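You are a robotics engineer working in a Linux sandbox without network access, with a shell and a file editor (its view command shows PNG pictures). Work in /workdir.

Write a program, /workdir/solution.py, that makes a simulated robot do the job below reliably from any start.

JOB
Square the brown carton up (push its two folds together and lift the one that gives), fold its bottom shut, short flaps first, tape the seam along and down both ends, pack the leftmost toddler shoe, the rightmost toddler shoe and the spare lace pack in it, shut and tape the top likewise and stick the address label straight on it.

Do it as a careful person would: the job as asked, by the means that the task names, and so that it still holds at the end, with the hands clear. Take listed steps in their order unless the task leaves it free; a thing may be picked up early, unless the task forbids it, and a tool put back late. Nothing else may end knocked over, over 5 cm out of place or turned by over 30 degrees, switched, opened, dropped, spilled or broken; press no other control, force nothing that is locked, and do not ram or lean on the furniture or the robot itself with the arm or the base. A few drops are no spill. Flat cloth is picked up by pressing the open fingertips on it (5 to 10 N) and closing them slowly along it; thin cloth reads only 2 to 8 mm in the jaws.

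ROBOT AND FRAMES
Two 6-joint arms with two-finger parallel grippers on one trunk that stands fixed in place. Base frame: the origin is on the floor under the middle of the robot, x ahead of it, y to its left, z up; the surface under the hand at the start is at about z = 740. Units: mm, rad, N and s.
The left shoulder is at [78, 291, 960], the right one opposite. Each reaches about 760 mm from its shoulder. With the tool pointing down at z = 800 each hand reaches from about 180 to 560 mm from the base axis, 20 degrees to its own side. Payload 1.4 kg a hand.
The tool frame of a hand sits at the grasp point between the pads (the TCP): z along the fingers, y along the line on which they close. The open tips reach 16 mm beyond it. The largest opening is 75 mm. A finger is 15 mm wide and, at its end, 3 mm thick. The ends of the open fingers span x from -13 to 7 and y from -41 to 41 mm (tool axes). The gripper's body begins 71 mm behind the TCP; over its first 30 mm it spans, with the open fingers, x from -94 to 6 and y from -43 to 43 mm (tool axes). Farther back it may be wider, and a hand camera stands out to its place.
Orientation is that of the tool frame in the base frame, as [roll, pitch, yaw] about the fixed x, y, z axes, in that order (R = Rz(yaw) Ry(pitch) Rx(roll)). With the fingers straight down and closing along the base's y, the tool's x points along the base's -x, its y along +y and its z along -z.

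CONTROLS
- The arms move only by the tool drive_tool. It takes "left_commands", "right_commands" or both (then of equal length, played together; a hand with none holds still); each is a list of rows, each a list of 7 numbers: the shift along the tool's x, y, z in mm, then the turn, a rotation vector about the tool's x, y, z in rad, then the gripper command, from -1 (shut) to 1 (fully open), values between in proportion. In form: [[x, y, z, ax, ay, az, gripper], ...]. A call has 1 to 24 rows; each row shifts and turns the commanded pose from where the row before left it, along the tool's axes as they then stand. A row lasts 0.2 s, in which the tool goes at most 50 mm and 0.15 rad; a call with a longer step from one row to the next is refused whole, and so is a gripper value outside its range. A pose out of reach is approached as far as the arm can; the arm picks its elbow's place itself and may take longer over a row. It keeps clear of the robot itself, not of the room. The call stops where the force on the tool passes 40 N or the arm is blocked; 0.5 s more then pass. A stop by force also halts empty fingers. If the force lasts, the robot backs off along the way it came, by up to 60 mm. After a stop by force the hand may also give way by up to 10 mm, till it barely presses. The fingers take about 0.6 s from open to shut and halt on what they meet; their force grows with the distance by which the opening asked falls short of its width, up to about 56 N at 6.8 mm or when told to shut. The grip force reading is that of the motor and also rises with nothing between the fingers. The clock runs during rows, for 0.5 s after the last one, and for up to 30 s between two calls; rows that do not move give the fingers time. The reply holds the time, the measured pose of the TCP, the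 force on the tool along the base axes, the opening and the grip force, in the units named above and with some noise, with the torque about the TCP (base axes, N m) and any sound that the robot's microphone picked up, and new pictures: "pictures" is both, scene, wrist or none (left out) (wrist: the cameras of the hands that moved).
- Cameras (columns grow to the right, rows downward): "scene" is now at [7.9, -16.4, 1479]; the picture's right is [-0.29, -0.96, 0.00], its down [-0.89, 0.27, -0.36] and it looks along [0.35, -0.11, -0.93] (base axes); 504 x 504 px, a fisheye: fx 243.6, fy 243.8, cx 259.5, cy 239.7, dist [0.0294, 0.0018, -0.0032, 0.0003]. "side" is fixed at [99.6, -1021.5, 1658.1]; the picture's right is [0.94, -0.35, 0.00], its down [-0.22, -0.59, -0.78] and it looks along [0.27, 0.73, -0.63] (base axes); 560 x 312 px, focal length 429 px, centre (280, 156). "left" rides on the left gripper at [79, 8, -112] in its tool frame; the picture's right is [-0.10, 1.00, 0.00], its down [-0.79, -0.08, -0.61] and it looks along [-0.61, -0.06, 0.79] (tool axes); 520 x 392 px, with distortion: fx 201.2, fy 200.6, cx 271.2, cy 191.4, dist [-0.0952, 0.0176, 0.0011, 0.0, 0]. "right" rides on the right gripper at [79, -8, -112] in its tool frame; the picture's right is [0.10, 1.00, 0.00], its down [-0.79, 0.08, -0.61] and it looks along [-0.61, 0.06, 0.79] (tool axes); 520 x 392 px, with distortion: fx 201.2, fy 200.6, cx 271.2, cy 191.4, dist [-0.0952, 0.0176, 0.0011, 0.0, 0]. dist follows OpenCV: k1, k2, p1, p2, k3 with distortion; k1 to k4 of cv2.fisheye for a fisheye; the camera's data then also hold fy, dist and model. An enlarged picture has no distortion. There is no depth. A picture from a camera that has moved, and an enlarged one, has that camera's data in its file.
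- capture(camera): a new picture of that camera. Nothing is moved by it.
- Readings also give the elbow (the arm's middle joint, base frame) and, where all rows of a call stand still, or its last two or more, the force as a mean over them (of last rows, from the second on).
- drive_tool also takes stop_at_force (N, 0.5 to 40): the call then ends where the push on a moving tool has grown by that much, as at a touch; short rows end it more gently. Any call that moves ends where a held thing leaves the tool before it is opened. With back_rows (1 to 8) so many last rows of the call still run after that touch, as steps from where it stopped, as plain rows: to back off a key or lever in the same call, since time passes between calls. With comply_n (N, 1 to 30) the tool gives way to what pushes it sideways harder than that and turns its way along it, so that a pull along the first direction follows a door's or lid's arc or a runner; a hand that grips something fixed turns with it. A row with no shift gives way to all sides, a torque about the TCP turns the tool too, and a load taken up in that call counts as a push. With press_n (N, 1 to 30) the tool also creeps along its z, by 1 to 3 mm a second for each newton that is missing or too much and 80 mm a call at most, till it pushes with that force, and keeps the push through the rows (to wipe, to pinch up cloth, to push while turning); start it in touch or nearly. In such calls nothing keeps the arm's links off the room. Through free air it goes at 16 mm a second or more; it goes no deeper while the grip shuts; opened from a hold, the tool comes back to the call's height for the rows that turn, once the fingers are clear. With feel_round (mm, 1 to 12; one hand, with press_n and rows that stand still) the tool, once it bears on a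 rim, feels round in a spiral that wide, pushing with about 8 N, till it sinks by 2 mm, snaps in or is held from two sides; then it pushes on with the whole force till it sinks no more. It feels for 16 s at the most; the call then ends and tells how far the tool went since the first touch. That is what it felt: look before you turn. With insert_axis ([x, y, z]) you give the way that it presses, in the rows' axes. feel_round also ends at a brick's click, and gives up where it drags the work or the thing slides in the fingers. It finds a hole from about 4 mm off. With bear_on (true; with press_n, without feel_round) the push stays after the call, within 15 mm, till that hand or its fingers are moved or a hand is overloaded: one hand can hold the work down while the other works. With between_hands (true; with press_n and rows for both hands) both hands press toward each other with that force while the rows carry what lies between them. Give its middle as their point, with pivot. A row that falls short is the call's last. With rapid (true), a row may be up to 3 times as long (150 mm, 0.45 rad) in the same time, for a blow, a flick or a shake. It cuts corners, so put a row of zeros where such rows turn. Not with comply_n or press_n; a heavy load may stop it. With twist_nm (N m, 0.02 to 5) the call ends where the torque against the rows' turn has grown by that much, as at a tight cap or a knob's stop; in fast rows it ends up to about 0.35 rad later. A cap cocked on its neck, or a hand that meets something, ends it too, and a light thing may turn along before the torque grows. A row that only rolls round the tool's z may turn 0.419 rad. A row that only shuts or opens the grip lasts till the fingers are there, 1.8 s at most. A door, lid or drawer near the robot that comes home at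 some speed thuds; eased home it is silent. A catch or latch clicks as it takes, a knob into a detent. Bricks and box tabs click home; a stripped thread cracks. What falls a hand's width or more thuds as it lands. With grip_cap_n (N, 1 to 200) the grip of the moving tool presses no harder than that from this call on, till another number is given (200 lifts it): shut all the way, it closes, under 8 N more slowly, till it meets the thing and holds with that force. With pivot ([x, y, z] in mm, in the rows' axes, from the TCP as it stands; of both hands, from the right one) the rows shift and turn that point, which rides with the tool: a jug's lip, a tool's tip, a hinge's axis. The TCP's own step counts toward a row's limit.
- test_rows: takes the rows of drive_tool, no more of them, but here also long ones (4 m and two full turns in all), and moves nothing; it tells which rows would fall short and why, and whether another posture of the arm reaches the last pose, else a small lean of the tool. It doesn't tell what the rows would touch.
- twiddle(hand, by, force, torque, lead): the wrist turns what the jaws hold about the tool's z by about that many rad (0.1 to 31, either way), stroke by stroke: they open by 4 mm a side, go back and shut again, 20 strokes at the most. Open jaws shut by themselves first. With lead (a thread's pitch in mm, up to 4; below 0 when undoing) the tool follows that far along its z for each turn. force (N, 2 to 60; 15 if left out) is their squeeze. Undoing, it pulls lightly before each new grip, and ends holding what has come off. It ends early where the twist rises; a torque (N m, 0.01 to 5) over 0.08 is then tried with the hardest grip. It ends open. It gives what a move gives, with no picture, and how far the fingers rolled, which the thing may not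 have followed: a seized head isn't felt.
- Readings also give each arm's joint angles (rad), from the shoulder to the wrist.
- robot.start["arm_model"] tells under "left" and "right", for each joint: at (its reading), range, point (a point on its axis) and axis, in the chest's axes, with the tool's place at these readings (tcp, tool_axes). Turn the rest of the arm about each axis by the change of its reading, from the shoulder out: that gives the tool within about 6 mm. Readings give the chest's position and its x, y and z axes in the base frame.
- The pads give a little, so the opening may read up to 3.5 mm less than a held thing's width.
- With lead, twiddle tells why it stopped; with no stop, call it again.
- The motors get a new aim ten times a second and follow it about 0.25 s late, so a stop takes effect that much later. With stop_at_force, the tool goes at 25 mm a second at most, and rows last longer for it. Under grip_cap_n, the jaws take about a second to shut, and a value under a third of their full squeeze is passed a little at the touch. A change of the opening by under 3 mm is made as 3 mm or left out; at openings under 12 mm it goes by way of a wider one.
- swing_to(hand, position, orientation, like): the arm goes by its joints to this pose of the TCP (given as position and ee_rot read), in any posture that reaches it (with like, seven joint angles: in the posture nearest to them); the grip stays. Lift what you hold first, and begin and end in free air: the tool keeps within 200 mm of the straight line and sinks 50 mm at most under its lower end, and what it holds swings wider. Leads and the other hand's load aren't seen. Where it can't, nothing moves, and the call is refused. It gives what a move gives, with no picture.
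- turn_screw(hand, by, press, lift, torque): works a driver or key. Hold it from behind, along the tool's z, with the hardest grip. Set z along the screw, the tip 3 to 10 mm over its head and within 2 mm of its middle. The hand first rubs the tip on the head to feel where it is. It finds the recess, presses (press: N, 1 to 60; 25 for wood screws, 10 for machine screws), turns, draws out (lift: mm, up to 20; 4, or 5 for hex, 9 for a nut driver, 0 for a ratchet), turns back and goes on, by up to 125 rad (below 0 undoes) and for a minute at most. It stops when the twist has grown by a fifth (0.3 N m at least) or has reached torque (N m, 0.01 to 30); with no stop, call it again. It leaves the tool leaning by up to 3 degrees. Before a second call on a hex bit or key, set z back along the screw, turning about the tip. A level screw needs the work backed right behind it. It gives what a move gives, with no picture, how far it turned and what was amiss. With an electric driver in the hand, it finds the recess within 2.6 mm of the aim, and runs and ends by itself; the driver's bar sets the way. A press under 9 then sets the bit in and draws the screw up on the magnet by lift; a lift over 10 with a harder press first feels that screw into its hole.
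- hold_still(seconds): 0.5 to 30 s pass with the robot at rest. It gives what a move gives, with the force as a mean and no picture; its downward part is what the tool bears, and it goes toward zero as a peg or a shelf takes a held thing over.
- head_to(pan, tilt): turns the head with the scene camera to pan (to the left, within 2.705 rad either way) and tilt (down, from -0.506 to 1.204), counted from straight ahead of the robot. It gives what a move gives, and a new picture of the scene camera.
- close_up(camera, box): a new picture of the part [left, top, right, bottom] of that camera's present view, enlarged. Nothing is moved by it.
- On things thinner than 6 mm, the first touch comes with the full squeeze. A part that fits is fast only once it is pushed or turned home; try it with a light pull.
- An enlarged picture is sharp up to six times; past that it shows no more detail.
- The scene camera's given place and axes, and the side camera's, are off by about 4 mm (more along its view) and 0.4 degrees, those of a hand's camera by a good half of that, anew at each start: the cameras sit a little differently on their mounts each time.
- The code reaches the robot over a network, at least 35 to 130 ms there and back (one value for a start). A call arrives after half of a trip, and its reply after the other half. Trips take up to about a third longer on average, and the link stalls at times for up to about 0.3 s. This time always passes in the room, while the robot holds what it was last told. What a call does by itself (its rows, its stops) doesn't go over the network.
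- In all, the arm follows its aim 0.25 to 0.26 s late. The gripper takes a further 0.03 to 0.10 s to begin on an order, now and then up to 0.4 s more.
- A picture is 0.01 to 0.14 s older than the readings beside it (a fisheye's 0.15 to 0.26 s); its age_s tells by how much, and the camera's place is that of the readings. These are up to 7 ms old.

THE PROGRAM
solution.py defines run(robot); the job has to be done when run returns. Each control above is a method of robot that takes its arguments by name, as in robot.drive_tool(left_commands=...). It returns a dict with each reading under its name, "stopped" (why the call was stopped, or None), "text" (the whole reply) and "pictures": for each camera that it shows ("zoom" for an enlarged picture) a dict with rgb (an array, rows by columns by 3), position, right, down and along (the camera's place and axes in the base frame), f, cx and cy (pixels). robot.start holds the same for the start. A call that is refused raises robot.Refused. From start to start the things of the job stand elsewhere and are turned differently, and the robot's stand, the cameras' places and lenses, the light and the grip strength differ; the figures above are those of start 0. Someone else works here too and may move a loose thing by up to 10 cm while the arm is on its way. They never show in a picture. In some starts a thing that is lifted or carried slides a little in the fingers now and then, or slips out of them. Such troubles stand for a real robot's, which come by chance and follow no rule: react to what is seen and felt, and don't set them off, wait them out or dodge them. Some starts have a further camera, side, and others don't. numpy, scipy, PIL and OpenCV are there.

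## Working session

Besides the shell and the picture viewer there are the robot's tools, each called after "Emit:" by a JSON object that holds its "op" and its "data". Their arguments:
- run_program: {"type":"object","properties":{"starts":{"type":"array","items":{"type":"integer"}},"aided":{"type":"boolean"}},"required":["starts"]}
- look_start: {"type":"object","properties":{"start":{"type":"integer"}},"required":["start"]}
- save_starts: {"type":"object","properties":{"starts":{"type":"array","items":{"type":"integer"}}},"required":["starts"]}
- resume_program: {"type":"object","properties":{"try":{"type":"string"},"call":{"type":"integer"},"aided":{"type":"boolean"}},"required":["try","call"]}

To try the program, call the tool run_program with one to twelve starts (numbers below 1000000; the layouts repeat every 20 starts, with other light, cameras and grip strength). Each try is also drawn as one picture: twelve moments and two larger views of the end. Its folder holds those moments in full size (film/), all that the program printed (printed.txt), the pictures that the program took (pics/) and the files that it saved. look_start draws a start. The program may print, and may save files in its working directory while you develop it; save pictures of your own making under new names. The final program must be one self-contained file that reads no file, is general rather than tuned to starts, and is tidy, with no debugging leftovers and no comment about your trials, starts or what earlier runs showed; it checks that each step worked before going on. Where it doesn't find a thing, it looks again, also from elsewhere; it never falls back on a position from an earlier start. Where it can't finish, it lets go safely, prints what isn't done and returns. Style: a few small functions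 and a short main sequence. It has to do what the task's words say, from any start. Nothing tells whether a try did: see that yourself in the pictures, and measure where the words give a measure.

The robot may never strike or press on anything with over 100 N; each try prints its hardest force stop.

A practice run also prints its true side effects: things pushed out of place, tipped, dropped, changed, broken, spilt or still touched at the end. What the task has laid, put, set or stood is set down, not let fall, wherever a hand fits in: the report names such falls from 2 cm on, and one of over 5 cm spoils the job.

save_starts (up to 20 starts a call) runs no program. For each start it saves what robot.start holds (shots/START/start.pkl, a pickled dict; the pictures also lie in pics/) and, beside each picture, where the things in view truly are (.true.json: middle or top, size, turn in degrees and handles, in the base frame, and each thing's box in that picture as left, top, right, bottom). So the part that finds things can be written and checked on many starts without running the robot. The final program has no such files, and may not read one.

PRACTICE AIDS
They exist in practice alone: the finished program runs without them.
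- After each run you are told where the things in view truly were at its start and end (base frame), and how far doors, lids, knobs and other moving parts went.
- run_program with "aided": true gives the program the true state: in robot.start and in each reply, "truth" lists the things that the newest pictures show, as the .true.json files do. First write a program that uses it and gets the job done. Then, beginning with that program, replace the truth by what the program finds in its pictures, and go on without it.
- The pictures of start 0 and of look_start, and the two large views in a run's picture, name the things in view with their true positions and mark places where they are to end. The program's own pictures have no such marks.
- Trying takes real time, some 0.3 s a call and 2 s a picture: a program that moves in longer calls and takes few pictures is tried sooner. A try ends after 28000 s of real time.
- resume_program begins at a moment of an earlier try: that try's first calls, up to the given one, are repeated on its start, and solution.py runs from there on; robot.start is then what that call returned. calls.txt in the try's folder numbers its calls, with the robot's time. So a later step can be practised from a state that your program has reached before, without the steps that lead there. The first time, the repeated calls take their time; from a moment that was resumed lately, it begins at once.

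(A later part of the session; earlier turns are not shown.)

```bash
cd /workdir && cat sol/d_box.py
```

```text
# ---------------------------------------------------------------- turning the carton
# A carton's frame is at the middle of its walls, with x along the seam toward the right hand.

OPEN, AJAR, SHUT = (0, 0, 0, 0), (90, 90, 45, 45), (90, 90, 90, 90)       # the upper flaps' angles
STATIONS = [(430, -180, -48), (445, -140, -45), (410, -210, -51), (455, -105, -41), (390, -235, -55),
            (375, -255, -58), (415, -150, -48), (425, -85, -44)]      # where both arms reach all round the carton, best first
LOW_STATIONS = [(460, -190, -56), (425, -200, -64), (400, -240, -66), (495, -115, -52), (400, -165, -72),
                (365, -265, -72), (520, -100, -41)]   # where a level hand at the top flaps clears the robot


def station(eyes, z, spots=STATIONS):
    """Where the carton has room to be folded and taped."""
    def room(spot):
        lane = patch(-200, 240 if z == ON_BOTTOM else 215, -40, 40)
        return min(eyes.room(spot.at(patch(-124, 124, -89, 89))) - 25, eyes.room(spot.at(lane)), 25)
    return max((Frame(x, y, z, deg) for x, y, deg in spots), key=room)


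def packing_spot(eyes):
    def room(spot):
        corners = spot.at(patch(-124, 124, -89, 89))
        return min(eyes.room(corners), corners[:, 0].min() - 140, eyes.support(corners) + 65, 65)
    return max((station(eyes, ON_FLAPS).moved(-70, -aside, ON_BOTTOM - ON_FLAPS) for aside in (0, 15, 30, 45, 60)), key=room)


def turn_on_end(arms, eyes):
    """Lift the carton between two finger pads near its upper left edge, so that it swings a quarter turn."""
    box, spot = eyes.carton(SHUT), station(eyes, ON_END).moved(22, -5, 0)
    start, end = box.moved(-98, 0, 20), spot.moved(20, 0, 96)
    turns = {"left": spin(Y, -60) @ tool(slant(-Y, 54), -X), "right": tool(slant(Y, 52), -X)}

    def axle(part, height=None, push=7.5, gap=0):
        frame = start.toward(end, part)
        up = TABLE + height - frame.origin[2] if height else 0
        return {hand: frame.goal(vec(0, k * (88 + gap), up), turns[hand], 75, push * vec(0, -k, 0.08), vec(-3, 37.5 * k, 16))
                for hand, k in SIDE.items()}
    arms.travel(axle(0, 280, 0, 40))
    arms.settle(axle(0, None, 0, 20))
    arms.move(axle(0, None, 0), axle(0), speed=6, wait=2)
    spy("turn")
    arms.move(axle(0.2, 205), axle(0.3, 245), axle(0.5, 284), speed=8, wait=6)
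    spy("turn")
    arms.move(axle(0.6, 258), axle(1), speed=6, wait=2)
    spy("turn")
    arms.move(axle(1, None, 0), axle(1, None, 0, 10), axle(1, 245, 0, 25), speed=8)
    arms.move(axle(1, 290, 0, 40))
    rest_hands(arms)
    eyes.box = spot
    eyes.carton(OPEN)
    if eyes.tape_on(patch(-120, -60, -8, 8, 124)) > 0.7:
        eyes.box = station(eyes, ON_FLAPS)
        raise Trouble("the carton hasn't swung round")


def turn_on_bottom(arms, eyes):
    """Take the carton by its uppermost flap, turn its opening up and set it down where it is to be packed."""
    box, spot = eyes.carton(), packing_spot(eyes)
    if box.origin[2] == ON_BOTTOM:
        return

    def hold(frame, tipped, up, back=0, jaw=0):
        tip, turn = spin(Y, tipped - 90), tool(slant(Y, 48), -Y)
        height = TABLE + TOP * sin(tipped) + 124 * cos(tipped) + up
        return {"right": Frame(*frame.origin[:2], height, frame.deg).goal(
            tip @ (on_flap(X, 0, 64, off=1.75)[0] - turn[:, 2] * back), tip @ turn, jaw, NIL, NIL)}
    arms.travel(hold(box, 0, 90, 85, 66))
    arms.settle(hold(box, 0, 0, 65, 66))
    arms.move(hold(box, 0, 0, 0, 66), speed=8, trim=3)
    if not 1.2 < arms.grip("right", 0) < 9:
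        raise Trouble("the right hand missed the flap")
    spy("turn")
    arms.right.load = NIL, 0.7
    arms.move(*[hold(box.toward(spot, tipped / 90), tipped, 14) for tipped in range(0, 91, 15)], speed=14)
    arms.right.load = NIL, 0
    arms.move(hold(spot, 90, -4), speed=6, wait=1)
    spy("turn")
    arms.grip("right", 50)
    arms.move(hold(spot, 90, 70, jaw=50), speed=15)
    eyes.box = spot
    rest_hands(arms)
    eyes.carton()


def stand_up(arms, eyes):
    """Take the lying carton by its upper bottom flap, turn its bottom up and stand it on its station."""
    tube, spot = eyes.carton(), station(eyes, ON_FLAPS)
    if tube.origin[2] == ON_FLAPS:
        return

    def hold(frame, tipped, flare, up, back=0, jaw=0):
        tip, inward = spin(X, -tipped), vec(0, cos(flare), -sin(flare))
        fingers = inward * cos(54) + X * sin(54)
        height = TABLE + 136 * sin(tipped) + 88 * cos(tipped) + up
        return {"left": Frame(*frame.origin[:2], height, frame.deg).goal(
            tip @ (vec(-48, -113, 86) - fingers * back), tip @ tool(fingers, inward), jaw, NIL, NIL)}
    arms.travel(hold(tube, 0, 35, 55, 70, 62))
    arms.settle(hold(tube, 0, 35, -18, 70, 62))
    arms.move(hold(tube, 0, 35, 2, -3, 62), speed=8, trim=3)
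    arms.move(hold(tube, 0, 35, 14), speed=8, wait=3)
    if not 1.2 < arms.left.opening < 9:
        raise Trouble("the left hand missed the flap")
    arms.left.load = NIL, 1.1
    clear = tube.moved(0, 25, 0)
    arms.move(*[hold(clear, tipped, 8, 22) for tipped in (18, 30)], speed=15)
    arms.move(*[hold(clear.toward(spot, part), tipped, 8, 22)
                for tipped, part in ((45, 0), (60, 0.1), (75, 0.3), (90, 0.6), (90, 1))], speed=15)
    arms.left.load = NIL, 0
    arms.move(hold(spot, 90, 6, -6), speed=6, wait=1)
    arms.grip("left", 62)
    arms.move(hold(spot, 90, 6, 100, jaw=62), speed=15)
    eyes.box = spot
    rest_hands(arms)
    eyes.carton()


# ---------------------------------------------------------------- flaps

TO_SQUARE, PAST_SQUARE = [-24, 0, 16, 35, 55, 75, 90], [108, 126, 144, 158]


def aslant(along, across, camera):
    """A tool that points down, by so many degrees along the seam and across it."""
    return tool(vec(sin(along) / cos(along), sin(across) / cos(across), -1), heading(camera))


def creasing(deg):
    return np.interp(deg, [0, 14, 160], [0, 4.6, 6])


# A folder tells for each angle of a short flap: the hand, the flap's side, the tool's axes, the place along
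# the flap and the force.

def left_folder(deg):
    return "left", -X, aslant(np.interp(deg, [0, 90, 130, 158], [42, 40, 28, 15]), 0, 180), 0, creasing(deg)


def right_folder(deg):
    knots = [5, -12, -20, -8], [28, 24, 22, 12], [-75, -62, -52, -55]
    return "right", X, aslant(*[np.interp(deg, [0, 90, 130, 158], k) for k in knots]), 0, creasing(deg)


def keeper(deg):
    return "right", X, aslant(4, 0, -147), -42, max(0, deg - 45) / 10


def folding(arms, box, folders, deg, push=1, up=0):
    """A hand that folds nothing holds the carton where it is, against the other's push."""
    step = {}
    for hand, side, turn, along, force in (folder(deg) for folder in folders):
        point, normal = on_flap(side, deg, 66, along, 6.5)
        step[hand] = box.goal(point + up * Z, turn, 0, -normal * push * force)
        against = -(step[hand].push + push * arms[hand].trim) * [1, 1, 0]
    return {hand: step.get(hand) or arms[hand].goal._replace(push=against) for hand in SIDE}


def fold(arms, box, folders, stops):
    """Push short flaps in through these angles. Tell whether they went all the way."""
    arms.travel(folding(arms, box, folders, stops[0] - 4, 0, 60))
    arms.settle(folding(arms, box, folders, stops[0], 0), within=4)
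    for last, deg in zip(stops, stops[1:]):
        arms.move(*[folding(arms, box, folders, d) for d in ((last + deg) / 2, deg)], speed=10, trim=6, wait=8 * (deg > 155))
        for _ in range(3):
            if deg < 60 and max(np.linalg.norm(arms[hand].miss()) for hand in SIDE) > 7:
                arms.move(folding(arms, box, folders, deg), speed=10, trim=6)
        log("fold", deg, *[(h[0], (arms[h].miss() @ box.turn).round(), ((arms[h].goal.push + arms[h].trim) @ box.turn).round(1)) for h in SIDE])
    spy("box")
    return max(np.linalg.norm(arms[hand].miss()) for hand in SIDE) < 32


def let_spring(arms, box, folders, deg):
    steps = [folding(arms, box, folders, d, 0) for d in range(deg - 20, 20, -20)]
    arms.move(*steps, folding(arms, box, folders, 30, 0, 55), speed=15)


def wall_stop(box, gap=0, up=0):
    """The left hand's open fingertips against the left wall."""
    return {"left": box.goal(vec(-127 - gap, 0, 25 + up), aslant(42, 0, 180), 66)}


def pinch(box, up=-6, jaw=None, push=NIL):
    """The right hand at the right flap."""
    turn = tool(slant(Y, 35), -Y)
    return {"right": box.goal(on_flap(X, 0, 72, off=1.75)[0] - turn[:, 2] * up, turn, jaw, push, NIL)}


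def lead(arms, box, spot):
    """Take the open carton by its right flap and slide it to a spot."""
    arms.travel(pinch(box, 80, 60))
    arms.settle(pinch(box, 50))
    arms.move(pinch(box), speed=12, wait=1, trim=3)
    if not 1.2 < arms.grip("right", 0) < 9:
        raise Trouble("the right hand missed the flap")
    arms.move(*[pinch(box.toward(spot, part)) for part in np.linspace(0.2, 1, 5)], speed=10, wait=1)


def let_go_of_flap(arms, box):
    arms.grip("right", 50)
    arms.move(pinch(box, 70), speed=15)


def wedge_square(arms, box, spot):
    """With the right flap held, draw the walls square and fold the left flap in, where it keeps them so."""
    def wedge(frame, deg, force, up=0):
        point, normal = on_flap(-X, deg, 70, -25, 3.5)
        return {"left": frame.goal(point + up * Z, tool(slant(X, 24), Y), 40, -normal * force, vec(-3, -20, 16)),
                **pinch(spot, push=normal * force * [1, 1, 0])}
    arms.travel(wedge(box, -15, 0, 70))
    arms.settle({"left": wedge(box, -15, 0, 35)["left"]})
    arms.move(wedge(box, -15, 0), wedge(box, 0, 0), wedge(box, 10, 2), wedge(spot, 14, 2), wedge(spot, 30, 3),
              wedge(spot, 52, 4), speed=8)
    arms.move(wedge(spot, 30, 0), wedge(spot, 10, 0), wedge(spot, 10, 0, 50), speed=15)


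def fold_left_flap(arms, eyes):
    spot = station(eyes, eyes.box.origin[2])
    lead(arms, eyes.carton(), spot)
    eyes.box = spot
    if spot.origin[2] == ON_FLAPS:
        wedge_square(arms, eyes.carton(), spot)
    box = eyes.carton()
    folded = fold(arms, box, [left_folder], TO_SQUARE + PAST_SQUARE)
    let_spring(arms, box, [left_folder], 158)
    let_go_of_flap(arms, box)
    if not folded and box.origin[2] == ON_BOTTOM:       # a bottom flap is bent once more, with the right one
        raise Trouble("the left flap doesn't go down")


def fold_right_flap(arms, eyes):
    box = eyes.carton((90, 0, 0, 0))
    arms.travel(wall_stop(box, 35, 135))
    arms.settle(wall_stop(box, 25))
    arms.move(wall_stop(box), speed=8)
    folded = fold(arms, box, [right_folder], TO_SQUARE + [96])
    let_spring(arms, box, [right_folder], 96)
    arms.move(wall_stop(box, 30), wall_stop(box, 35, 135))
    if box.origin[2] == ON_FLAPS:
        box = eyes.carton((90, 45, 0, 0))
        folded = fold(arms, box, [left_folder, right_folder], [25, 65, 90] + PAST_SQUARE)
        let_spring(arms, box, [left_folder, right_folder], 158)
    rest_hands(arms)
    if eyes.carton((90, 70, 0, 0)).origin[2] == ON_FLAPS and eyes.gaping() or not folded:
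        raise Trouble("the short flaps aren't down")


def flap_end(box, side, deg, back=0, jaw=None, press=0):
    """The level left hand at the left end of a long flap."""
    point, hinge = (on_flap(side, deg, out, 0, 1.75)[0] for out in (67, 0))
    turn = tool(X + 0.18 * unit(hinge - point) - 0.1 * Z * (box.origin[2] < 850), hinge - point)
    return {"left": box.goal(point - 104 * X - back * turn[:, 2], turn, jaw, -press * Z, NIL)}


def steer(arms, eyes, side, deg, spots):
    """Take a long flap by its end and slide the carton to its station. Tell where that is by the hand's readings."""
    held, spot = eyes.carton(), station(eyes, eyes.box.origin[2], spots)
    arms.travel(flap_end(held.moved(0, 0, 45), side, deg, 70, 56))
    arms.settle(flap_end(held, side, deg, 55))
    arms.move(flap_end(held, side, deg), speed=10, wait=1, trim=3)
    if not 1.2 < arms.grip("left", 0) < 9:
        raise Trouble("the left hand missed the flap")
    for _ in range(3):
        box, last = eyes.carton(), held
        if box.apart(spot) < 12:
            break
        held = Frame(*spot.at(box.local(held.origin)), held.deg + spot.deg - box.deg)
        arms.move(*[flap_end(last.toward(held, part), side, deg) for part in (0.3, 0.7, 1)], speed=10, wait=1)
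    return held


def let_go_of_end(arms, held, side, deg):
    arms.grip("left", 36)
    arms.move(flap_end(held, side, deg, 55), flap_end(held.moved(0, 0, 45), side, deg, 70), speed=15)


def roll_flap(arms, eyes, side, keep=False):
    """The light carton would tip under a push, so the hand turns the flap while it bears down.
    With keep, the right flap is held down meanwhile: over the goods it can't be bent far enough to stay so."""
    start = max(0, eyes.carton().flaps[2 if side[1] > 0 else 3]) if eyes.failures else 0
    held = steer(arms, eyes, side, start, LOW_STATIONS if eyes.box.origin[2] == ON_BOTTOM else STATIONS)
    if keep:
        fold(arms, eyes.box, [keeper], TO_SQUARE[3:] + [97])
    arms.move(*[flap_end(held, side, deg, press=6) for deg in np.linspace(start, 89, 7)], speed=8, wait=12)
    spy("box")
    log("roll", arms.left.miss() @ held.turn, arms.left.opening)
    if keep:
        arms.shift(right=130 * Z)
    arms.move(flap_end(held, side, 65, press=4), flap_end(held, side, 46), speed=10)
    let_go_of_end(arms, held, side, 46)
    rest_hands(arms)
    eyes.flaps = AJAR if side[1] < 0 else (90, 90, 45, 0)


def straddle(box, up, press=0):
    """The left hand's open fingertips on both long flaps."""
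    return {"left": box.goal(vec(-65, 0, TOP + up), tool(slant(X, 28 + up / 8), -X), 72, -press * Z, vec(4, 0, 16))}


def hold_shut(arms, eyes):
    box = eyes.carton()
    arms.move(straddle(box, 95), speed=40)
    arms.settle(straddle(box, 76))
    box = eyes.carton_from("left")
    arms.settle(straddle(box, 68))
    for up, press in ((45, 2), (30, 8), (12, 14), (0, 18), (0, 20)):
        arms.move(straddle(box, up, press), speed=6, trim=5)
    if eyes.carton(SHUT).flaps[2:].min() < 58 or abs(arms.left.miss()[2]) > 15:
        raise Trouble("the long flaps aren't held shut")


def spy(tag):
    pass


def log(*words):
    print(*words, file=open("log.txt", "a"))
```

```bash
cd /workdir && cat sol/f_pack.py sol/g_label.py sol/h_run.py && cat dev/stub.py && cat dev/full.py
```

```text
# ---------------------------------------------------------------- packing

Grasp = namedtuple("Grasp", "height squeeze turns tilts end")
GRASPS = {SHOE.name: Grasp(30, 25, [0], (28, 36, 44, 20, 12), vec(-40, 0, 12)),
          PACK.name: Grasp(23, 16, (0, 180), (40, 44, 32, 25, 14, 4, -10), vec(-22, 0, 0))}
FLOOR = -46.5


def at_thing(thing, kind, tilt, up=0, jaw=None):
    return {"left": thing.goal(Z * (GRASPS[kind.name].height + up), aslant(tilt, 0, 180), jaw, NIL, NIL)}


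def over_thing(thing, kind, tilt, up=0):
    return at_thing(thing.moved(-tilt, 0, 0), kind, tilt, 72 + up, 75)


def awkward(step, box, height):
    """How far a hand has to lean for a step, plus how much too near its arm comes to a carton of this height."""
    (hand, goal), = step.items()
    if lean(hand, goal) > 30:
        return 180
    balls, radii = arm_balls(*forward(hand, posture(hand, goal)))
    gap = (outside(abs(box.local(balls)) - [124, 89, height]) - radii).min()
    return lean(hand, goal) + max(0, 22 - gap) / 2


def best_grasp(kind, source, box, *later):
    """The turn and the tilt of the left hand that suit a thing's place best, and its later ones too,
    and how awkward they are."""
    def fault(grasp):
        turn, tilt = grasp
        return max(3, *[awkward(step(source.turned(turn), kind, tilt), box, TOP + 86) for step in (over_thing, at_thing)],
                   *[lean("left", at_thing(place, kind, tilt)["left"]) / 3 for place in later])
    best = min(grid(GRASPS[kind.name].turns, GRASPS[kind.name].tilts), key=fault)
    return *best, fault(best)


def take(arms, eyes, kind, turn, tilt, off=NIL):
    """Grip the leftmost thing of a kind, so far off its middle. Tell the way from it to where the arm is at ease."""
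    def above(thing, up):
        return over_thing(thing.turned(turn).moved(*off), kind, tilt, up)
    thing = come_over(arms, eyes, "left", kind, above).turned(turn).moved(*off)
    if kind is PACK:
        reach_down(arms, "left", lambda up: at_thing(thing, kind, tilt, up))
    else:
        arms.move(at_thing(thing, kind, tilt), speed=10, trim=2)
    if not 30 < arms.grip("left", 0, GRASPS[kind.name].squeeze) < 68:
        raise Trouble(f"the left hand missed the {kind.name}")
    inward = (SHOULDER["left"] - thing.origin) * [1, 1, 0]
    return unit(inward) * min(1, np.linalg.norm(inward) / 150 - 2)


def fetch(arms, eyes, kind):
    """Take a far thing by its near end and draw it nearer. Tell where it is then."""
    nearer = take(arms, eyes, kind, 0, 48, GRASPS[kind.name].end)
    arms.shift(10, left=45 * nearer + 6 * Z)
    arms.shift(6, left=-6 * Z)
    arms.grip("left", 70)
    arms.shift(20, left=30 * nearer + 90 * Z)
    thing = eyes.places[kind.name][0]
    thing.origin += 45 * nearer
    return thing


def pack(arms, eyes, kind, x, y, up=0):
    """Lower a thing through the middle of the opening, then aside and against the right wall."""
    box, thing = eyes.carton(), whereabouts(arms, eyes, kind)
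    for _ in range(3):
        if best_grasp(kind, thing, box)[2] > 12 and np.linalg.norm(thing.origin - SHOULDER["left"]) > 550:
            thing = fetch(arms, eyes, kind)
    turn, tilt, _ = best_grasp(kind, thing, box, box.moved(x, y, FLOOR + up), box.moved(x, 0, FLOOR + 150))
    nearer = take(arms, eyes, kind, turn, tilt)
    arms.left.load, arms.left.source = (NIL, 0.8), arms.left.goal
    arms.shift(15, left=70 * Z)
    arms.shift(25, left=145 * Z + 70 * nearer)

    def at(x, y, up, dip=0):
        return at_thing(box.moved(x, y, FLOOR), kind, tilt - dip, up)
    dip = max(0, tilt - 28) * (kind is SHOE)        # toe first, so that the hand's camera clears the left flap
    arms.travel(at(28, 0, 205 + dip, dip), 30)
    arms.settle(at(28, 0, 200 + dip, dip))
    arms.move(at(28, 0, 165, dip), at(x, 0, 150, dip), at(x, 0, 74), at(x + 6, y, 72), speed=10, trim=2)
    arms.move(at(x + 6, y, up - 3), speed=8, wait=1, trim=2)
    if arms.left.opening < 20 or arms.left.miss()[2] < -32:
        raise Trouble(f"the {kind.name} hasn't gone into the carton")
    log("pack", tilt, arms.left.opening, arms.left.miss())
    arms.left.load, arms.left.source = (NIL, 0), None
    width = arms.grip("left", 0, 2)       # held loosely, it settles
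    log("settled", width, arms.left.miss())
    spy("packed")
    arms.grip("left", width + 13)
    eyes.places[kind.name].pop(0)
    eyes.chart()
    arms.move(at(x, y, 60), at(x, 0, 85), at(x, 0, 200), speed=15)
    rest_hands(arms)
    spy("packed")


# ---------------------------------------------------------------- the label
# The label's frame is at its middle, with x from its free end toward the feeder.

# The fingers point skew degrees off the label's x; they dip by themselves, and pitch about the label's y.
Hold = namedtuple("Hold", "hand skew camera dip pitch")
HOLDS = [Hold("left", skew, camera, 0, pitch) for pitch in (15, 25, 34) for skew in (0, -15, 15, -30, 30) for camera in (90, -90)]
HOLDS += [Hold("right", skew, -90, dip, 10) for dip in (10, 24, 36) for skew in (50, 60, 40)]
PINCH = -38       # between the label's end and the feeder's lip
PAPER, LIP = 0.25, 1.2      # jaws that read more hold these


def fingers_on_label(hold):
    return tool(slant(heading(hold.skew), 90 - hold.dip), heading(hold.skew + hold.camera))


def at_label(label, hold, x, up, jaw=None, back=0):
    turn = spin(Y, hold.pitch) @ fingers_on_label(hold)
    return {hold.hand: label.goal(vec(x, -hold.skew / 6, up) - back * heading(hold.skew), turn, jaw, NIL, TIP + 3 * Z)}


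def label_hold(box, label):
    """The first way to take the label that is within reach and clear of the carton."""
    return min(HOLDS, key=lambda hold: max(3, *[awkward(at_label(label, hold, PINCH, 0, back=back), box, TOP) for back in (0, 42)]))


def take_label(arms, eyes, box):
    """Pinch the label's free end and draw it off the feeder. Tell how to hold it level."""
    label = (eyes.find(LABEL, eyes.places[LABEL.name][0].origin, 140) or [look_for(arms, eyes, LABEL)])[0].moved(0, 0, 75)
    hold = label_hold(box, label)
    print("  ", hold)
    x, low = PINCH - 4 * sin(hold.skew)**2 + min(5 * eyes.failures, 10), -8 * sin(hold.dip + hold.pitch)
    arms.travel(at_label(label, hold, x, 130, 0, 48))
    arms.settle(at_label(label, hold, x, 65, back=52))
    label = eyes.label_from(hold.hand, label)
    arms.settle(at_label(label, hold, x, 0, 52, 43))
    for _ in range(5):
        arms.settle(at_label(label, hold, x, low), speed=8)
        spy(hold.hand)
        opening = arms.grip(hold.hand, 0)
        print("   opening", x, opening)
        if opening < LIP:
            arms.move(*[at_label(label, hold, x - out, up) for out, up in ((10, 6), (30, 25), (65, 65), (85, 140))], speed=8)
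            return hold._replace(dip=0, pitch=12)
        arms.grip(hold.hand, 40)
        x -= 5
    raise Trouble("the fingers don't get hold of the label")


def true_up(arms, eyes, hold):
    """Show the label to the head, with the carton behind it. Tell where and how to hold it so that it lands straight."""
    arms.travel(at_label(eyes.box.moved(0, -24, TOP), hold, -80, 130, 0), 20)
    arms.settle(at_label(eyes.box.moved(0, -24, TOP), hold, -85, 100), speed=10)
    spy("label")
    aside, deg = eyes.label_in(hold)
    twist = 3 * (hold.hand == "right")       # so near its own arm, this hand leans and turns the label back
    top = eyes.box.moved(0, -41 - aside + (hold.skew - deg) / 6, TOP).turned(twist)
    return top, hold._replace(skew=hold.skew - deg, pitch=38 + abs(hold.skew) / 6)


def presser(top, hand, x, up, press=0):
    """A fingertip on top of the carton."""
    turn = aslant(-12, 18, -120) if hand == "right" else aslant(40, -42, 135)
    return {hand: top.goal(vec(x, 14 * (hand == "left"), 3 + up), turn, 0, -press * Z)}


def lay_label(arms, top, hold):
    """Let the hanging end touch down, lay the rest after it, and hold it down while the finger comes off."""
    other = "right" if hold.hand == "left" else "left"
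    arms.travel(at_label(top, hold, -9, 140, 0), 20)
    arms.settle(at_label(top, hold, -9, 112), speed=10)
    spy(hold.hand)
    spy("label")
    arms.move(*[at_label(top, hold, x, up) for x, up in ((-10, 76), (-20, 54), (-30, 32), (-36, 15))], speed=6)
    spy("label")
    arms.travel(presser(top, other, 45, 110))
    arms.settle(presser(top, other, 36, 30))
    arms.move(presser(top, other, 36, 0), presser(top, other, 36, 0, 8), speed=6)
    arms.move(at_label(top, hold, -38, 20, 14), speed=4, wait=2)
    arms.move(at_label(top, hold, -45, 20, back=10), at_label(top, hold, -52, 28, back=42), speed=5)
    spy("label")
    arms.move(at_label(top.moved(0, 30 * SIDE[hold.hand], 0), hold, -52, 60, back=50))
    arms.move(presser(top, other, 36, 0), presser(top, other, 36, 25), speed=8)
    rest_hands(arms)
    spy("label")


def stick_label(arms, eyes):
    hold = take_label(arms, eyes, eyes.carton(SHUT))
    for _ in range(2):
        lay_label(arms, *true_up(arms, eyes, hold))
        with suppress(Trouble):
            return stuck_label(eyes)
    raise Trouble("the label doesn't stay on the carton")


def stuck_label(eyes):
    for label in eyes.find(STUCK, eyes.carton(least_match=0.5).origin, 90):
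        return label
    raise Trouble("the label isn't on the carton")


def press_label(arms, eyes):
    """Dab the label down all over; a stroke would drag the carton along."""
    label = stuck_label(eyes).moved(0, 0, 2 * TOP)
    arms.travel(presser(label, "right", 40, 60))
    for x, y in grid([40, 0, -40], [-22, 0, 22]):
        arms.move(*[presser(label.moved(0, y, 0), "right", x, up, press)
                    for up, press in ((18, 0), (0, 0), (0, 5), (0, 0), (18, 0))], speed=10)
    rest_hands(arms)
    spy("label")
    if abs(wrap(stuck_label(eyes).deg - eyes.box.deg, 180)) > 10:
        raise Trouble("the label is askew")


# ---------------------------------------------------------------- the job

STEPS = [
    ("find the things", look_round),
    ("calibrate the left arm", calibrate, "left"),
    ("calibrate the right arm", calibrate, "right"),
    ("square the carton up", square_up),
    ("stand it bottom up", stand_up),
    ("fold the left bottom flap", fold_left_flap),
    ("fold the right bottom flap", fold_right_flap),
    ("fold the back bottom flap", roll_flap, Y),
    ("fold the front bottom flap", roll_flap, -Y),
    ("tape the bottom", tape),
    ("turn the carton on its end", turn_on_end),
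    ("turn it on its bottom", turn_on_bottom),
    ("pack the leftmost shoe", pack, SHOE, 43, 39),
    ("pack the rightmost shoe", pack, SHOE, 43, -44),
    ("pack the lace pack", pack, PACK, 68, 0, 44),
    ("fold the left top flap", fold_left_flap),
    ("fold the right top flap", fold_right_flap),
    ("fold the back top flap", roll_flap, Y, True),
    ("fold the front top flap", roll_flap, -Y),
    ("tape the top", tape),
    ("stick the label on", stick_label),
    ("press the label down", press_label),
]


def let_go(arms):
    """Put back what is carried, let go of the rest and draw the hands away."""
    for arm in (arms.left, arms.right):
        arms.move({arm.hand: Goal(arm.place(), arm.turn)}, speed=10, wait=6)
        if arm.source and arm.opening > 12 > arm.jaw:
            arms.shift(15, **{arm.hand: Z * max(0, TABLE + 250 - arm.tcp[2])})
            put_back(arms, arm.hand)
        else:
            arm.load = NIL, 0
            arms.grip(arm.hand, min(75, arm.opening + 25))
            arms.shift(15, **{arm.hand: 20 * Z - 50 * arm.turn[:, 2]})
            rest_hands(arms, [arm.hand])
    rest_hands(arms)


def attempt(arms, eyes, step, *arguments):
    """Tell whether a step worked, at one of several tries."""
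    for eyes.failures in range(6):
        try:
            step(arms, eyes, *arguments)
            return True
        except Trouble as trouble:
            print("Trouble:", trouble)
            spy("box")
        for _ in range(3):
            with suppress(Trouble):
                let_go(arms)
                break
    return False


def run(robot):
    arms = Arms(robot)
    eyes = Eyes(arms)
    for done, (_, *step) in enumerate(STEPS):
        if not attempt(arms, eyes, *step):
            print("Not done:", "; ".join(name for name, *_ in STEPS[done:]))
            return
    print("The carton is packed, taped and labelled.")
import sys; sys.path.insert(0,'/workdir/dev')
from full import *
def run(robot): go(robot,tries=3)
from harness import *
import time
from t_carton import loadpic
NAMES={'shoe':('toddler shoe',90),'lace pack':('spare lace pack',0),'label':('address label',90),'tape gun':('red tape gun',0)}
def true_box(truth,z):
    T={t['name']:t for t in truth or []}; C={}; A=[]; B=[]
    g=lambda n:T.get('brown carton'+n)
    ax=[vec(*g(' %s wall'%n)['axis']) for n in('right','back','left') if g(' %s wall'%n)]
    ax=unit(np.mean(ax,0)) if ax else -X if z==ON_SIDE else Z*np.sign(z-830)
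    for n,L,k,h in(('front',A,1,51),('right',B,1,46.6),('back',A,-1,51),('left',B,-1,46.6)):
        w=g('' if n=='front' else ' %s wall'%n)
        for e,sg in(('bottom',1),('top',-1)):
            f=g(' %s %s flap'%(n,e))
            if f: L.append(-k*sg*vec(*f['axis'])); C[n]=vec(*f['pivot'])-sg*h*ax
        if w:
            C[n]=vec(*w['centre'])
            if 'pivot' in w and not L: L.append(k*unit(C[n]-w['pivot']))
    if not C or not(A or B): return None
    a=unit(C['right']-C['left']) if 'left' in C and 'right' in C else unit(np.mean(A,0)) if A else np.cross(np.mean(B,0),ax)
    b=unit(C['back']-C['front']) if 'back' in C and 'front' in C else unit(np.mean(B,0)) if B else np.cross(ax,a)
    c=np.mean([C[n]-o for n,o in(('right',121*a),('left',-121*a),('back',86*b),('front',-86*b)) if n in C],0)
    now={''.join(w[0] for w in n.split()[2:4]):t['now'] for n,t in sorted(T.items()) if 'now' in t and 'flap' in n}
    return dict(c=c,a=a,b=b,ax=ax,now=now)
def box_text(t): return '(%.0f,%.0f,%.0f,%.0f) th%.0f '%(*t['c'],wrap(bearing(t['a'])+60,180)-60,np.degrees(np.arccos(t['a']@t['b'])))+' '.join('%s%.0f'%kv for kv in t['now'].items() if abs(kv[1])>3.5)
class Dev2(Dev):
    def __init__(s,robot):
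        s.tap=Tap(robot); s.arms=Arms(s.tap); s.v={}; S.seen=s.seen; S.spy=s.spy; s.said=None
        if robot.start['time']==0: s.eyes=Eyes(s.arms); return
        s.eyes=Eyes.__new__(Eyes); s.eyes.arms=s.arms; s.eyes.tables={h:[Picture(loadpic('/workdir/runs/093_start23/pics/000_%s.png'%h)).table_colour(MAP[105:205, 90:240])]*7 for h in SIDE}
        for f in sorted(glob.glob('/workdir/runs/*%s/ck_*.pkl'%os.environ.get('CK','')),key=os.path.getmtime)[::-1]:
            with open(f,'rb') as h:
                d=key(robot.start)-pickle.load(h)
                if -3<d[0]<9 and abs(d[1:]).max()<4:
                    s.tap.n,s.arms.left,s.arms.right,e,s.v=pickle.load(h); s.eyes.__dict__.update(e); WALLS[:]=[e['corner']] if 'corner' in e else []; print('resumed',f[14:]); return
        raise SystemExit('no checkpoint')
    def keep(s,tag,**more):
        r=s.tap.pic
        pickle.dump(dict(pic=next(iter(r['pictures'].values())),truth=r.get('truth'),arms={h:(s.arms[h].tcp,s.arms[h].turn,s.arms[h].opening) for h in SIDE},ride={h:(s.arms[h].angles,s.arms[h].flaws,s.eyes.errors[h],s.eyes.tables[h]) for h in SIDE},**more),open('d_%03d_%s.pkl'%(s.tap.n,tag.replace(' ','')),'wb'))
    def seen(s,name,p,F,score,match):
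        T=s.tap.pic.get('truth') or []; q='' if score>.7 and match>(.8 if name=='carton' else .65) else ' q%.2f/%.2f'%(score,match); cam=next(iter(s.tap.pic['pictures']))[0]
        if name=='carton':
            t=true_box(T,F.origin[2]); s.keep('box',**(t or {}))
            if not t: print('   box?',show(F),F.flaps.round(),q); return
            e=-F.local(t['c'])[:2]; da=wrap(F.deg-bearing(t['a']),180); txt=box_text(t)+(' ERR %s %.0f'%(e.round(),da) if abs(e).max()>6 or abs(da)>2 else '')+q
            if txt!=s.said: print('   box',txt)
            s.said=txt
        elif name=='held': s.keep('held',F=F); print('   held',F[0].round(1),'%.2f'%match)
        elif name=='near': s.keep('near'); print('   near',F.round(),'%.2f'%match)
        elif name=='roller':
            g=[t for t in T if t['name']=='red tape gun']; A=s.arms.right; G=A.turn@GUN_GRASP.T; r=F
            if g:
                c,h=vec(*g[0]['centre']),vec(*g[0]['handles'][0]); u=unit(h-c); v=unit(np.cross(G[:,2],u)); u0=unit(vec(-93.3,-17.4,0)); r=c+u*(ROLLER@u0)+v*(ROLLER@np.cross(Z,u0))
            s.keep('roller',p=r); print('   roller off %.0f err %.0f m%.2f'%((F-A.place(in_hand(ROLLER)))@G[:,2],(F-r)@G[:,2],match))
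        else:
            s.keep(name,F=(*F.origin,F.deg)); n,o=NAMES.get(name,(None,0)); L=[t for t in T if t['name']==n]
            if not L: q and print('  ',cam,name,show(F),q); return
            t=min(L,key=lambda t:np.hypot(*F.local(vec(*t['centre']))[:2])); e=vec(*-F.local(vec(*t['centre']))[:2],wrap(F.deg-t['yaw']-o,180))
            if cam!='z' or q or abs(e).max()>10: print('  ',cam,name,'err',e.round(),q)
    def spy(s,tag):
        if tag in('left','right'): s.tap.capture(camera=tag); s.keep(tag); return
        if tag=='flat':
            F=s.eyes.places[FLAT.name][0]; s.eyes.look(F.origin,100); s.keep('fold'); T={t['name'][13:]:t for t in s.tap.pic.get('truth') or []}
            print('#fold',[(n[0],*F.local(vec(*T[n]['centre'])).round().tolist()[::2],T[n].get('now')) for n in('left wall','back wall') if n in T],*[F.local(s.arms[h].place(16*Z)).round() for h in SIDE],*[(s.arms[h].goal.push+s.arms[h].strain())@F.turn for h in SIDE]); return
        if not s.eyes.box: return
        s.eyes.look(s.eyes.box.origin+30*Z,75); T=s.tap.pic.get('truth'); t=true_box(T,s.eyes.box.origin[2]); s.keep('spy',**(t or {}))
        if not t: return
        if tag=='packed':
            F=Frame(*t['c'],wrap(bearing(t['a'])+60,180)-60); print('    in box',[(*F.local(vec(*x['centre'])).round().astype(int).tolist(),x['tilt']) for x in T if x['name'] in('toddler shoe','spare lace pack')])
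        elif tag=='turn': print('    > c',t['c'].round(),'phi %.0f'%np.degrees(np.arctan2(-t['a'][2],t['a']@heading(-50))),'b %.0f'%(57*t['b'][2]))
        elif tag=='label':
            F=Frame(*t['c'],wrap(bearing(t['a'])+60,180)-60); print('    label',[(*F.local(vec(*x['centre'])).round().astype(int).tolist(),round(wrap(x['yaw']+90-F.deg,180)),x['tilt'],x['foot_top_z']) for x in T if x['name']=='address label'])
        else: print('    >',box_text(t))
def go(robot,until=99,tries=1):
    d=go1(robot,until,tries); d.eyes.box and d.spy('end'); return d
def go1(robot,until=99,tries=1):
    d=Dev2(robot)
    for i in range(d.v.get('next',0),min(len(STEPS),until+1)):
        try:
            d.eyes.failures=0
            if tries==1: STEPS[i][1](d.arms,d.eyes,*STEPS[i][2:])
            elif not attempt(d.arms,d.eyes,*STEPS[i][1:]): raise Trouble('gave up')
        except Trouble as t: print('TROUBLE',t); return d
        d.v['next']=i+1; d.mark('%d%s'%(i,STEPS[i][1].__name__))
    return d
import builtins,harness
def print(*a,**k):
    if a and str(a[0]).lower().startswith(('trouble','not done')): builtins.print(*a)
    with open('log.txt','a') as f: builtins.print(*a,file=f)
def hush(): S.print=harness.print=print; S.log=lambda *a:a!=('settle',) and print('#',*a)
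if 'solution.py' not in os.listdir('.') or os.getcwd()=='/workdir': print=builtins.print
else: hush()
```

```bash
cd /workdir && cat tools/t_all.py && cat tools/e && cat tools/l && ls runs | tail -30
```

```text
"all steps on an ideal robot: leans and clearances. t_all.py steps|all layouts"
import sys; sys.path.insert(0,'/workdir/dev')
from mock import *
import io,contextlib
ROOMS=pickle.load(open('/workdir/looks/rooms.pkl','rb'))
_aim=Arm.aim; worst={}
def aim(s,g):
    r=_aim(s,g); tcp,turn=forward(s.hand,s.wish)[:2]; worst[s.hand[0]]=max(worst.get(s.hand[0],(0,)),(round(np.degrees(np.linalg.norm(turn_between(g.turn,turn)))),m.n-n0)); return r
Arm.aim=aim
stiff(); S.print=S.log=lambda *a,**k:None; Arm.strain=lambda s:NIL
def grip(s,h,j,most=200):
    s[h].jaw=j if j else 45 if most<99 else 22 if sys._getframe(1).f_code.co_name=='take_gun' else .3 if sys._getframe(1).f_code.co_name=='take_label' else 3; s.move({h:s[h].goal._replace(jaw=None)}); return s[h].jaw
Arms.grip=grip
class ME(Eyes):
    def __init__(s,k):
        s.corner=Frame(*ROOMS[k]); WALLS[:]=[s.corner]; s.failures=0; s.places={}; s.T=things(k); s.flaps=s.box=None
        if not any(t[0]=='leaflet' for t in s.T): s.T.append(('leaflet',(*s.corner.at((560 if k==13 else 618,-500,0))[:2],s.corner.deg-90),(420,193,265)))
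        def fr(p,o=0): u=bearing(vec(*p[:2],0)-SHOULDER['left']); return Frame(*p[:2],740,u+wrap(p[2]+o-u,180))
        D={n:p for n,p,_ in s.T}; L=LAY[k]
        s.places={SHOE.name:sorted([fr(p,90) for p in L['shoes']],key=lambda f:-f.origin[1]),PACK.name:[fr(D['pack'])],LABEL.name:[fr(L['label'][0],90)],GUN.name:[Frame(*D['gun'][:2],740,wrap(D['gun'][2]))],FLAT.name:[Frame(*L['flat'][0][:2],740,L['flat'][0][2])]}
        g=s.places[GUN.name][0]; s.T=[t for t in s.T if t[0]!='gun']+[('gun',(*g.at((x,y,0))[:2],g.deg+d),sz) for x,y,d,sz in((35,10,0,(88,88,56)),(35,10,45,(88,88,56)),(-89,-17,0,(128,22,44)),(115,-45,0,(76,34,56)))]
        s.leaflet=np.zeros(MAP.shape[:2],'uint8'); cv2.fillConvexPoly(s.leaflet,cv2.convexHull(cells(Frame(*D['leaflet'][:2],740,D['leaflet'][2]).at(block(-210,210,-96,250,0,1)))),1); s.chart()
    def carton(s,f=None,**k): s.flaps=f or s.flaps; s.box.shear=0; s.box.flaps=vec(*s.flaps); return s.box
    def carton_from(s,h): return s.box
    def label_from(s,h,l): return l
    def label_in(s,h): return h.skew/6,0
    def thing_from(s,h,k): return s.places[k.name][0]
    def peek(s,*a): return s
    def tape_on(s,p): return float(p is LANE)
    def find(s,kind,*a): return s.places.get(kind.name) or [s.box.moved(0,-42,-TOP)]
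S.look_for=lambda a,e,kind,n=1:e.places[kind.name][0]; S.locate=lambda e,kind,*a:e.places[kind.name]
_slide=S.slide_flat
def slide(a,e,f,end): _slide(a,e,f,end); e.places[FLAT.name]=[end]; notes.append(show(end))
S.slide_flat=slide
_fetch=S.fetch
def fetch_(a,e,kind): notes.append('fetch'); return _fetch(a,e,kind)
S.fetch=fetch_
_steer=S.steer
def steer_(a,e,side,deg,spots): 
    c=e.carton; n=[0]
    def c2(f=None):
        n[0]+=1
        if n[0]>2: e.box=station(e,e.box.origin[2],spots)
        return c()
    e.carton=c2; r=_steer(a,e,side,deg,spots); del e.carton; return r
S.steer=steer_
def seam(arms,e,box):
    R=Roller(arms,box); R.hover(125); arms.move(*[R.goal(*a) for a in ((165,95,92),(163,0,92),(135,0,92),(135,70,92),(60,65,88))]); arms.move(straddle(box,35),side_hold(box,35),side_hold(box,0))
    arms.move(*[R.goal(*a) for a in ((20,65,74),(-20,65,60),(-65,65,41),(-110,65,22),(-140,40,18),(-140,3,27),(-140,3,58),(-160,3,38),(-170,90,38,NIL,-35))],speed=15); R.hover(100); arms.move(side_hold(box,60))
S.tape_seam=seam
S.reach_down=lambda a,h,over:a.settle(over(0))
_bg=S.best_grasp
def bg(*a):
    r=_bg(*a)
    if len(a)>3: notes.append(' '.join(notes)+' g%d/%d/%d'%r+' '*k)
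    return r
S.best_grasp=bg
_lh=S.label_hold
def lh(*a): h=_lh(*a); notes.append(show(a[0])+str(tuple(h))+" "*k); return h
S.label_hold=lh
def surface(box,flaps):
    P=carton_shape(box.origin[2],0,flaps); u=np.linspace(0,1,25)[:,None,None]; v=np.linspace(0,1,15)[None,:,None]
    return box.at(np.concatenate([(p[0]+(p[6]-p[0])*u+(p[2]-p[0])*v).reshape(-1,3) for p in P]))
def watch(name):
    f=getattr(Arms,name)
    def g(s,step,*a,**k):
        i=len(m.log); r=f(s,step,*a,**k); fr=sys._getframe(1)
        if getattr(e,'box',None) and e.flaps:
            Q=surface(e.box,e.flaps)
            for h in step:
                d=[(np.linalg.norm(B[0][:,None]-Q,axis=2).min(1)-B[1]).min() for B in (balls(h,*P[h],J[h]) for n,P,J in m.log[i:])]
                if min(d)<(25 if name=='travel' else 8): near.append('%s:%d-%s-%s %d(%d..%d)'%(fr.f_code.co_name,fr.f_lineno,name,h[0],min(d),d[0],d[-1]))
        return r
    setattr(Arms,name,g)
near=[]
if os.environ.get('NEAR'): watch('travel'); watch('settle')
want=range(99) if sys.argv[1]=='all' else list(map(int,sys.argv[1].split(','))); said=set()
for k in map(int,sys.argv[2:]):
    m=Mock(); n0=0; e=ME(k); arms=Arms(m); e.arms=arms; rest_hands(arms)
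    for i,(name,fn,*a) in enumerate(STEPS):
        if i>max(want): break
        if min(want)>=20>i: e.box=station(e,ON_BOTTOM); e.places[SHOE.name]=e.places[PACK.name]=[]; e.chart(); continue
        worst.clear(); notes=[]; n0=m.n; m.log=[]
        try:
            if i in(1,2):
                for *eye,side in VIEWS[a[0]]: arms.move({a[0]:Goal(vec(*eye),tool(vec(360,-170,TABLE)-eye,heading(side))@spin(Y,22),75,NIL,HAND_CORNERS[0])},speed=45)
                arms.move({a[0]:REST[a[0]]})
            elif i: fn(arms,e,*a)
        except Trouble as x: print(k,i,name,'TROUBLE',x); break
        if i not in want or not i: continue
        T=[t for t in e.T if not(t[0] in('shoe','pack') and i>=12 or t[0]=='gun' and 'tape' in name or t[0]=='feeder' and i==20)]
        with contextlib.redirect_stdout(io.StringIO()): W=report(m,T)
        o=' '.join(notes[-1:]+[near.pop(0) for _ in near[:]]+['%s %d@%d'%(n,*v) for n,v in W.items() if v[0]<(0 if n in('ql','qr','mast','plate','hands') else -15 if 'shoe' in n else 8)]+['lean-%s %d@%d'%(h,*v) for h,v in worst.items() if v[0]>7])
        if o and (i,o) not in said: print('%d/%d'%(k,i),o,end=' | '); said.add((i,o))
    print()
#!/bin/bash
cd /workdir; (echo "from ed import *"; cat) > /tmp/e.py; PYTHONPATH=tools:$PYTHONPATH python3 /tmp/e.py && python3 tools/lint.py
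#!/bin/sh
# l run from to
sed -n "/$2/,/$3/p" /workdir/runs/$1/log.txt | sed "s/array(//g; s/[]()',[]/ /g; s/  */ /g; s/out of reach approached as far as the arm can: row [0-9]* //; s/\. / /g; s/ bb90//; s/ fb90//; s/ lb90//; s/ rb90//" | cut -c1-${W:-130}
109_start213
110_start222
110_start224
110_start226
110_start229
110_start231
110_start232
110_start233
110_start234
111_start244
111_start252
111_start253
111_start254
112_start260
112_start261
112_start267
112_start268
113_start267
114_start262
114_start263
114_start264
114_start265
114_start269
114_start272
114_start273
114_start274
114_start277
114_start284
114_start287
114_start293
```

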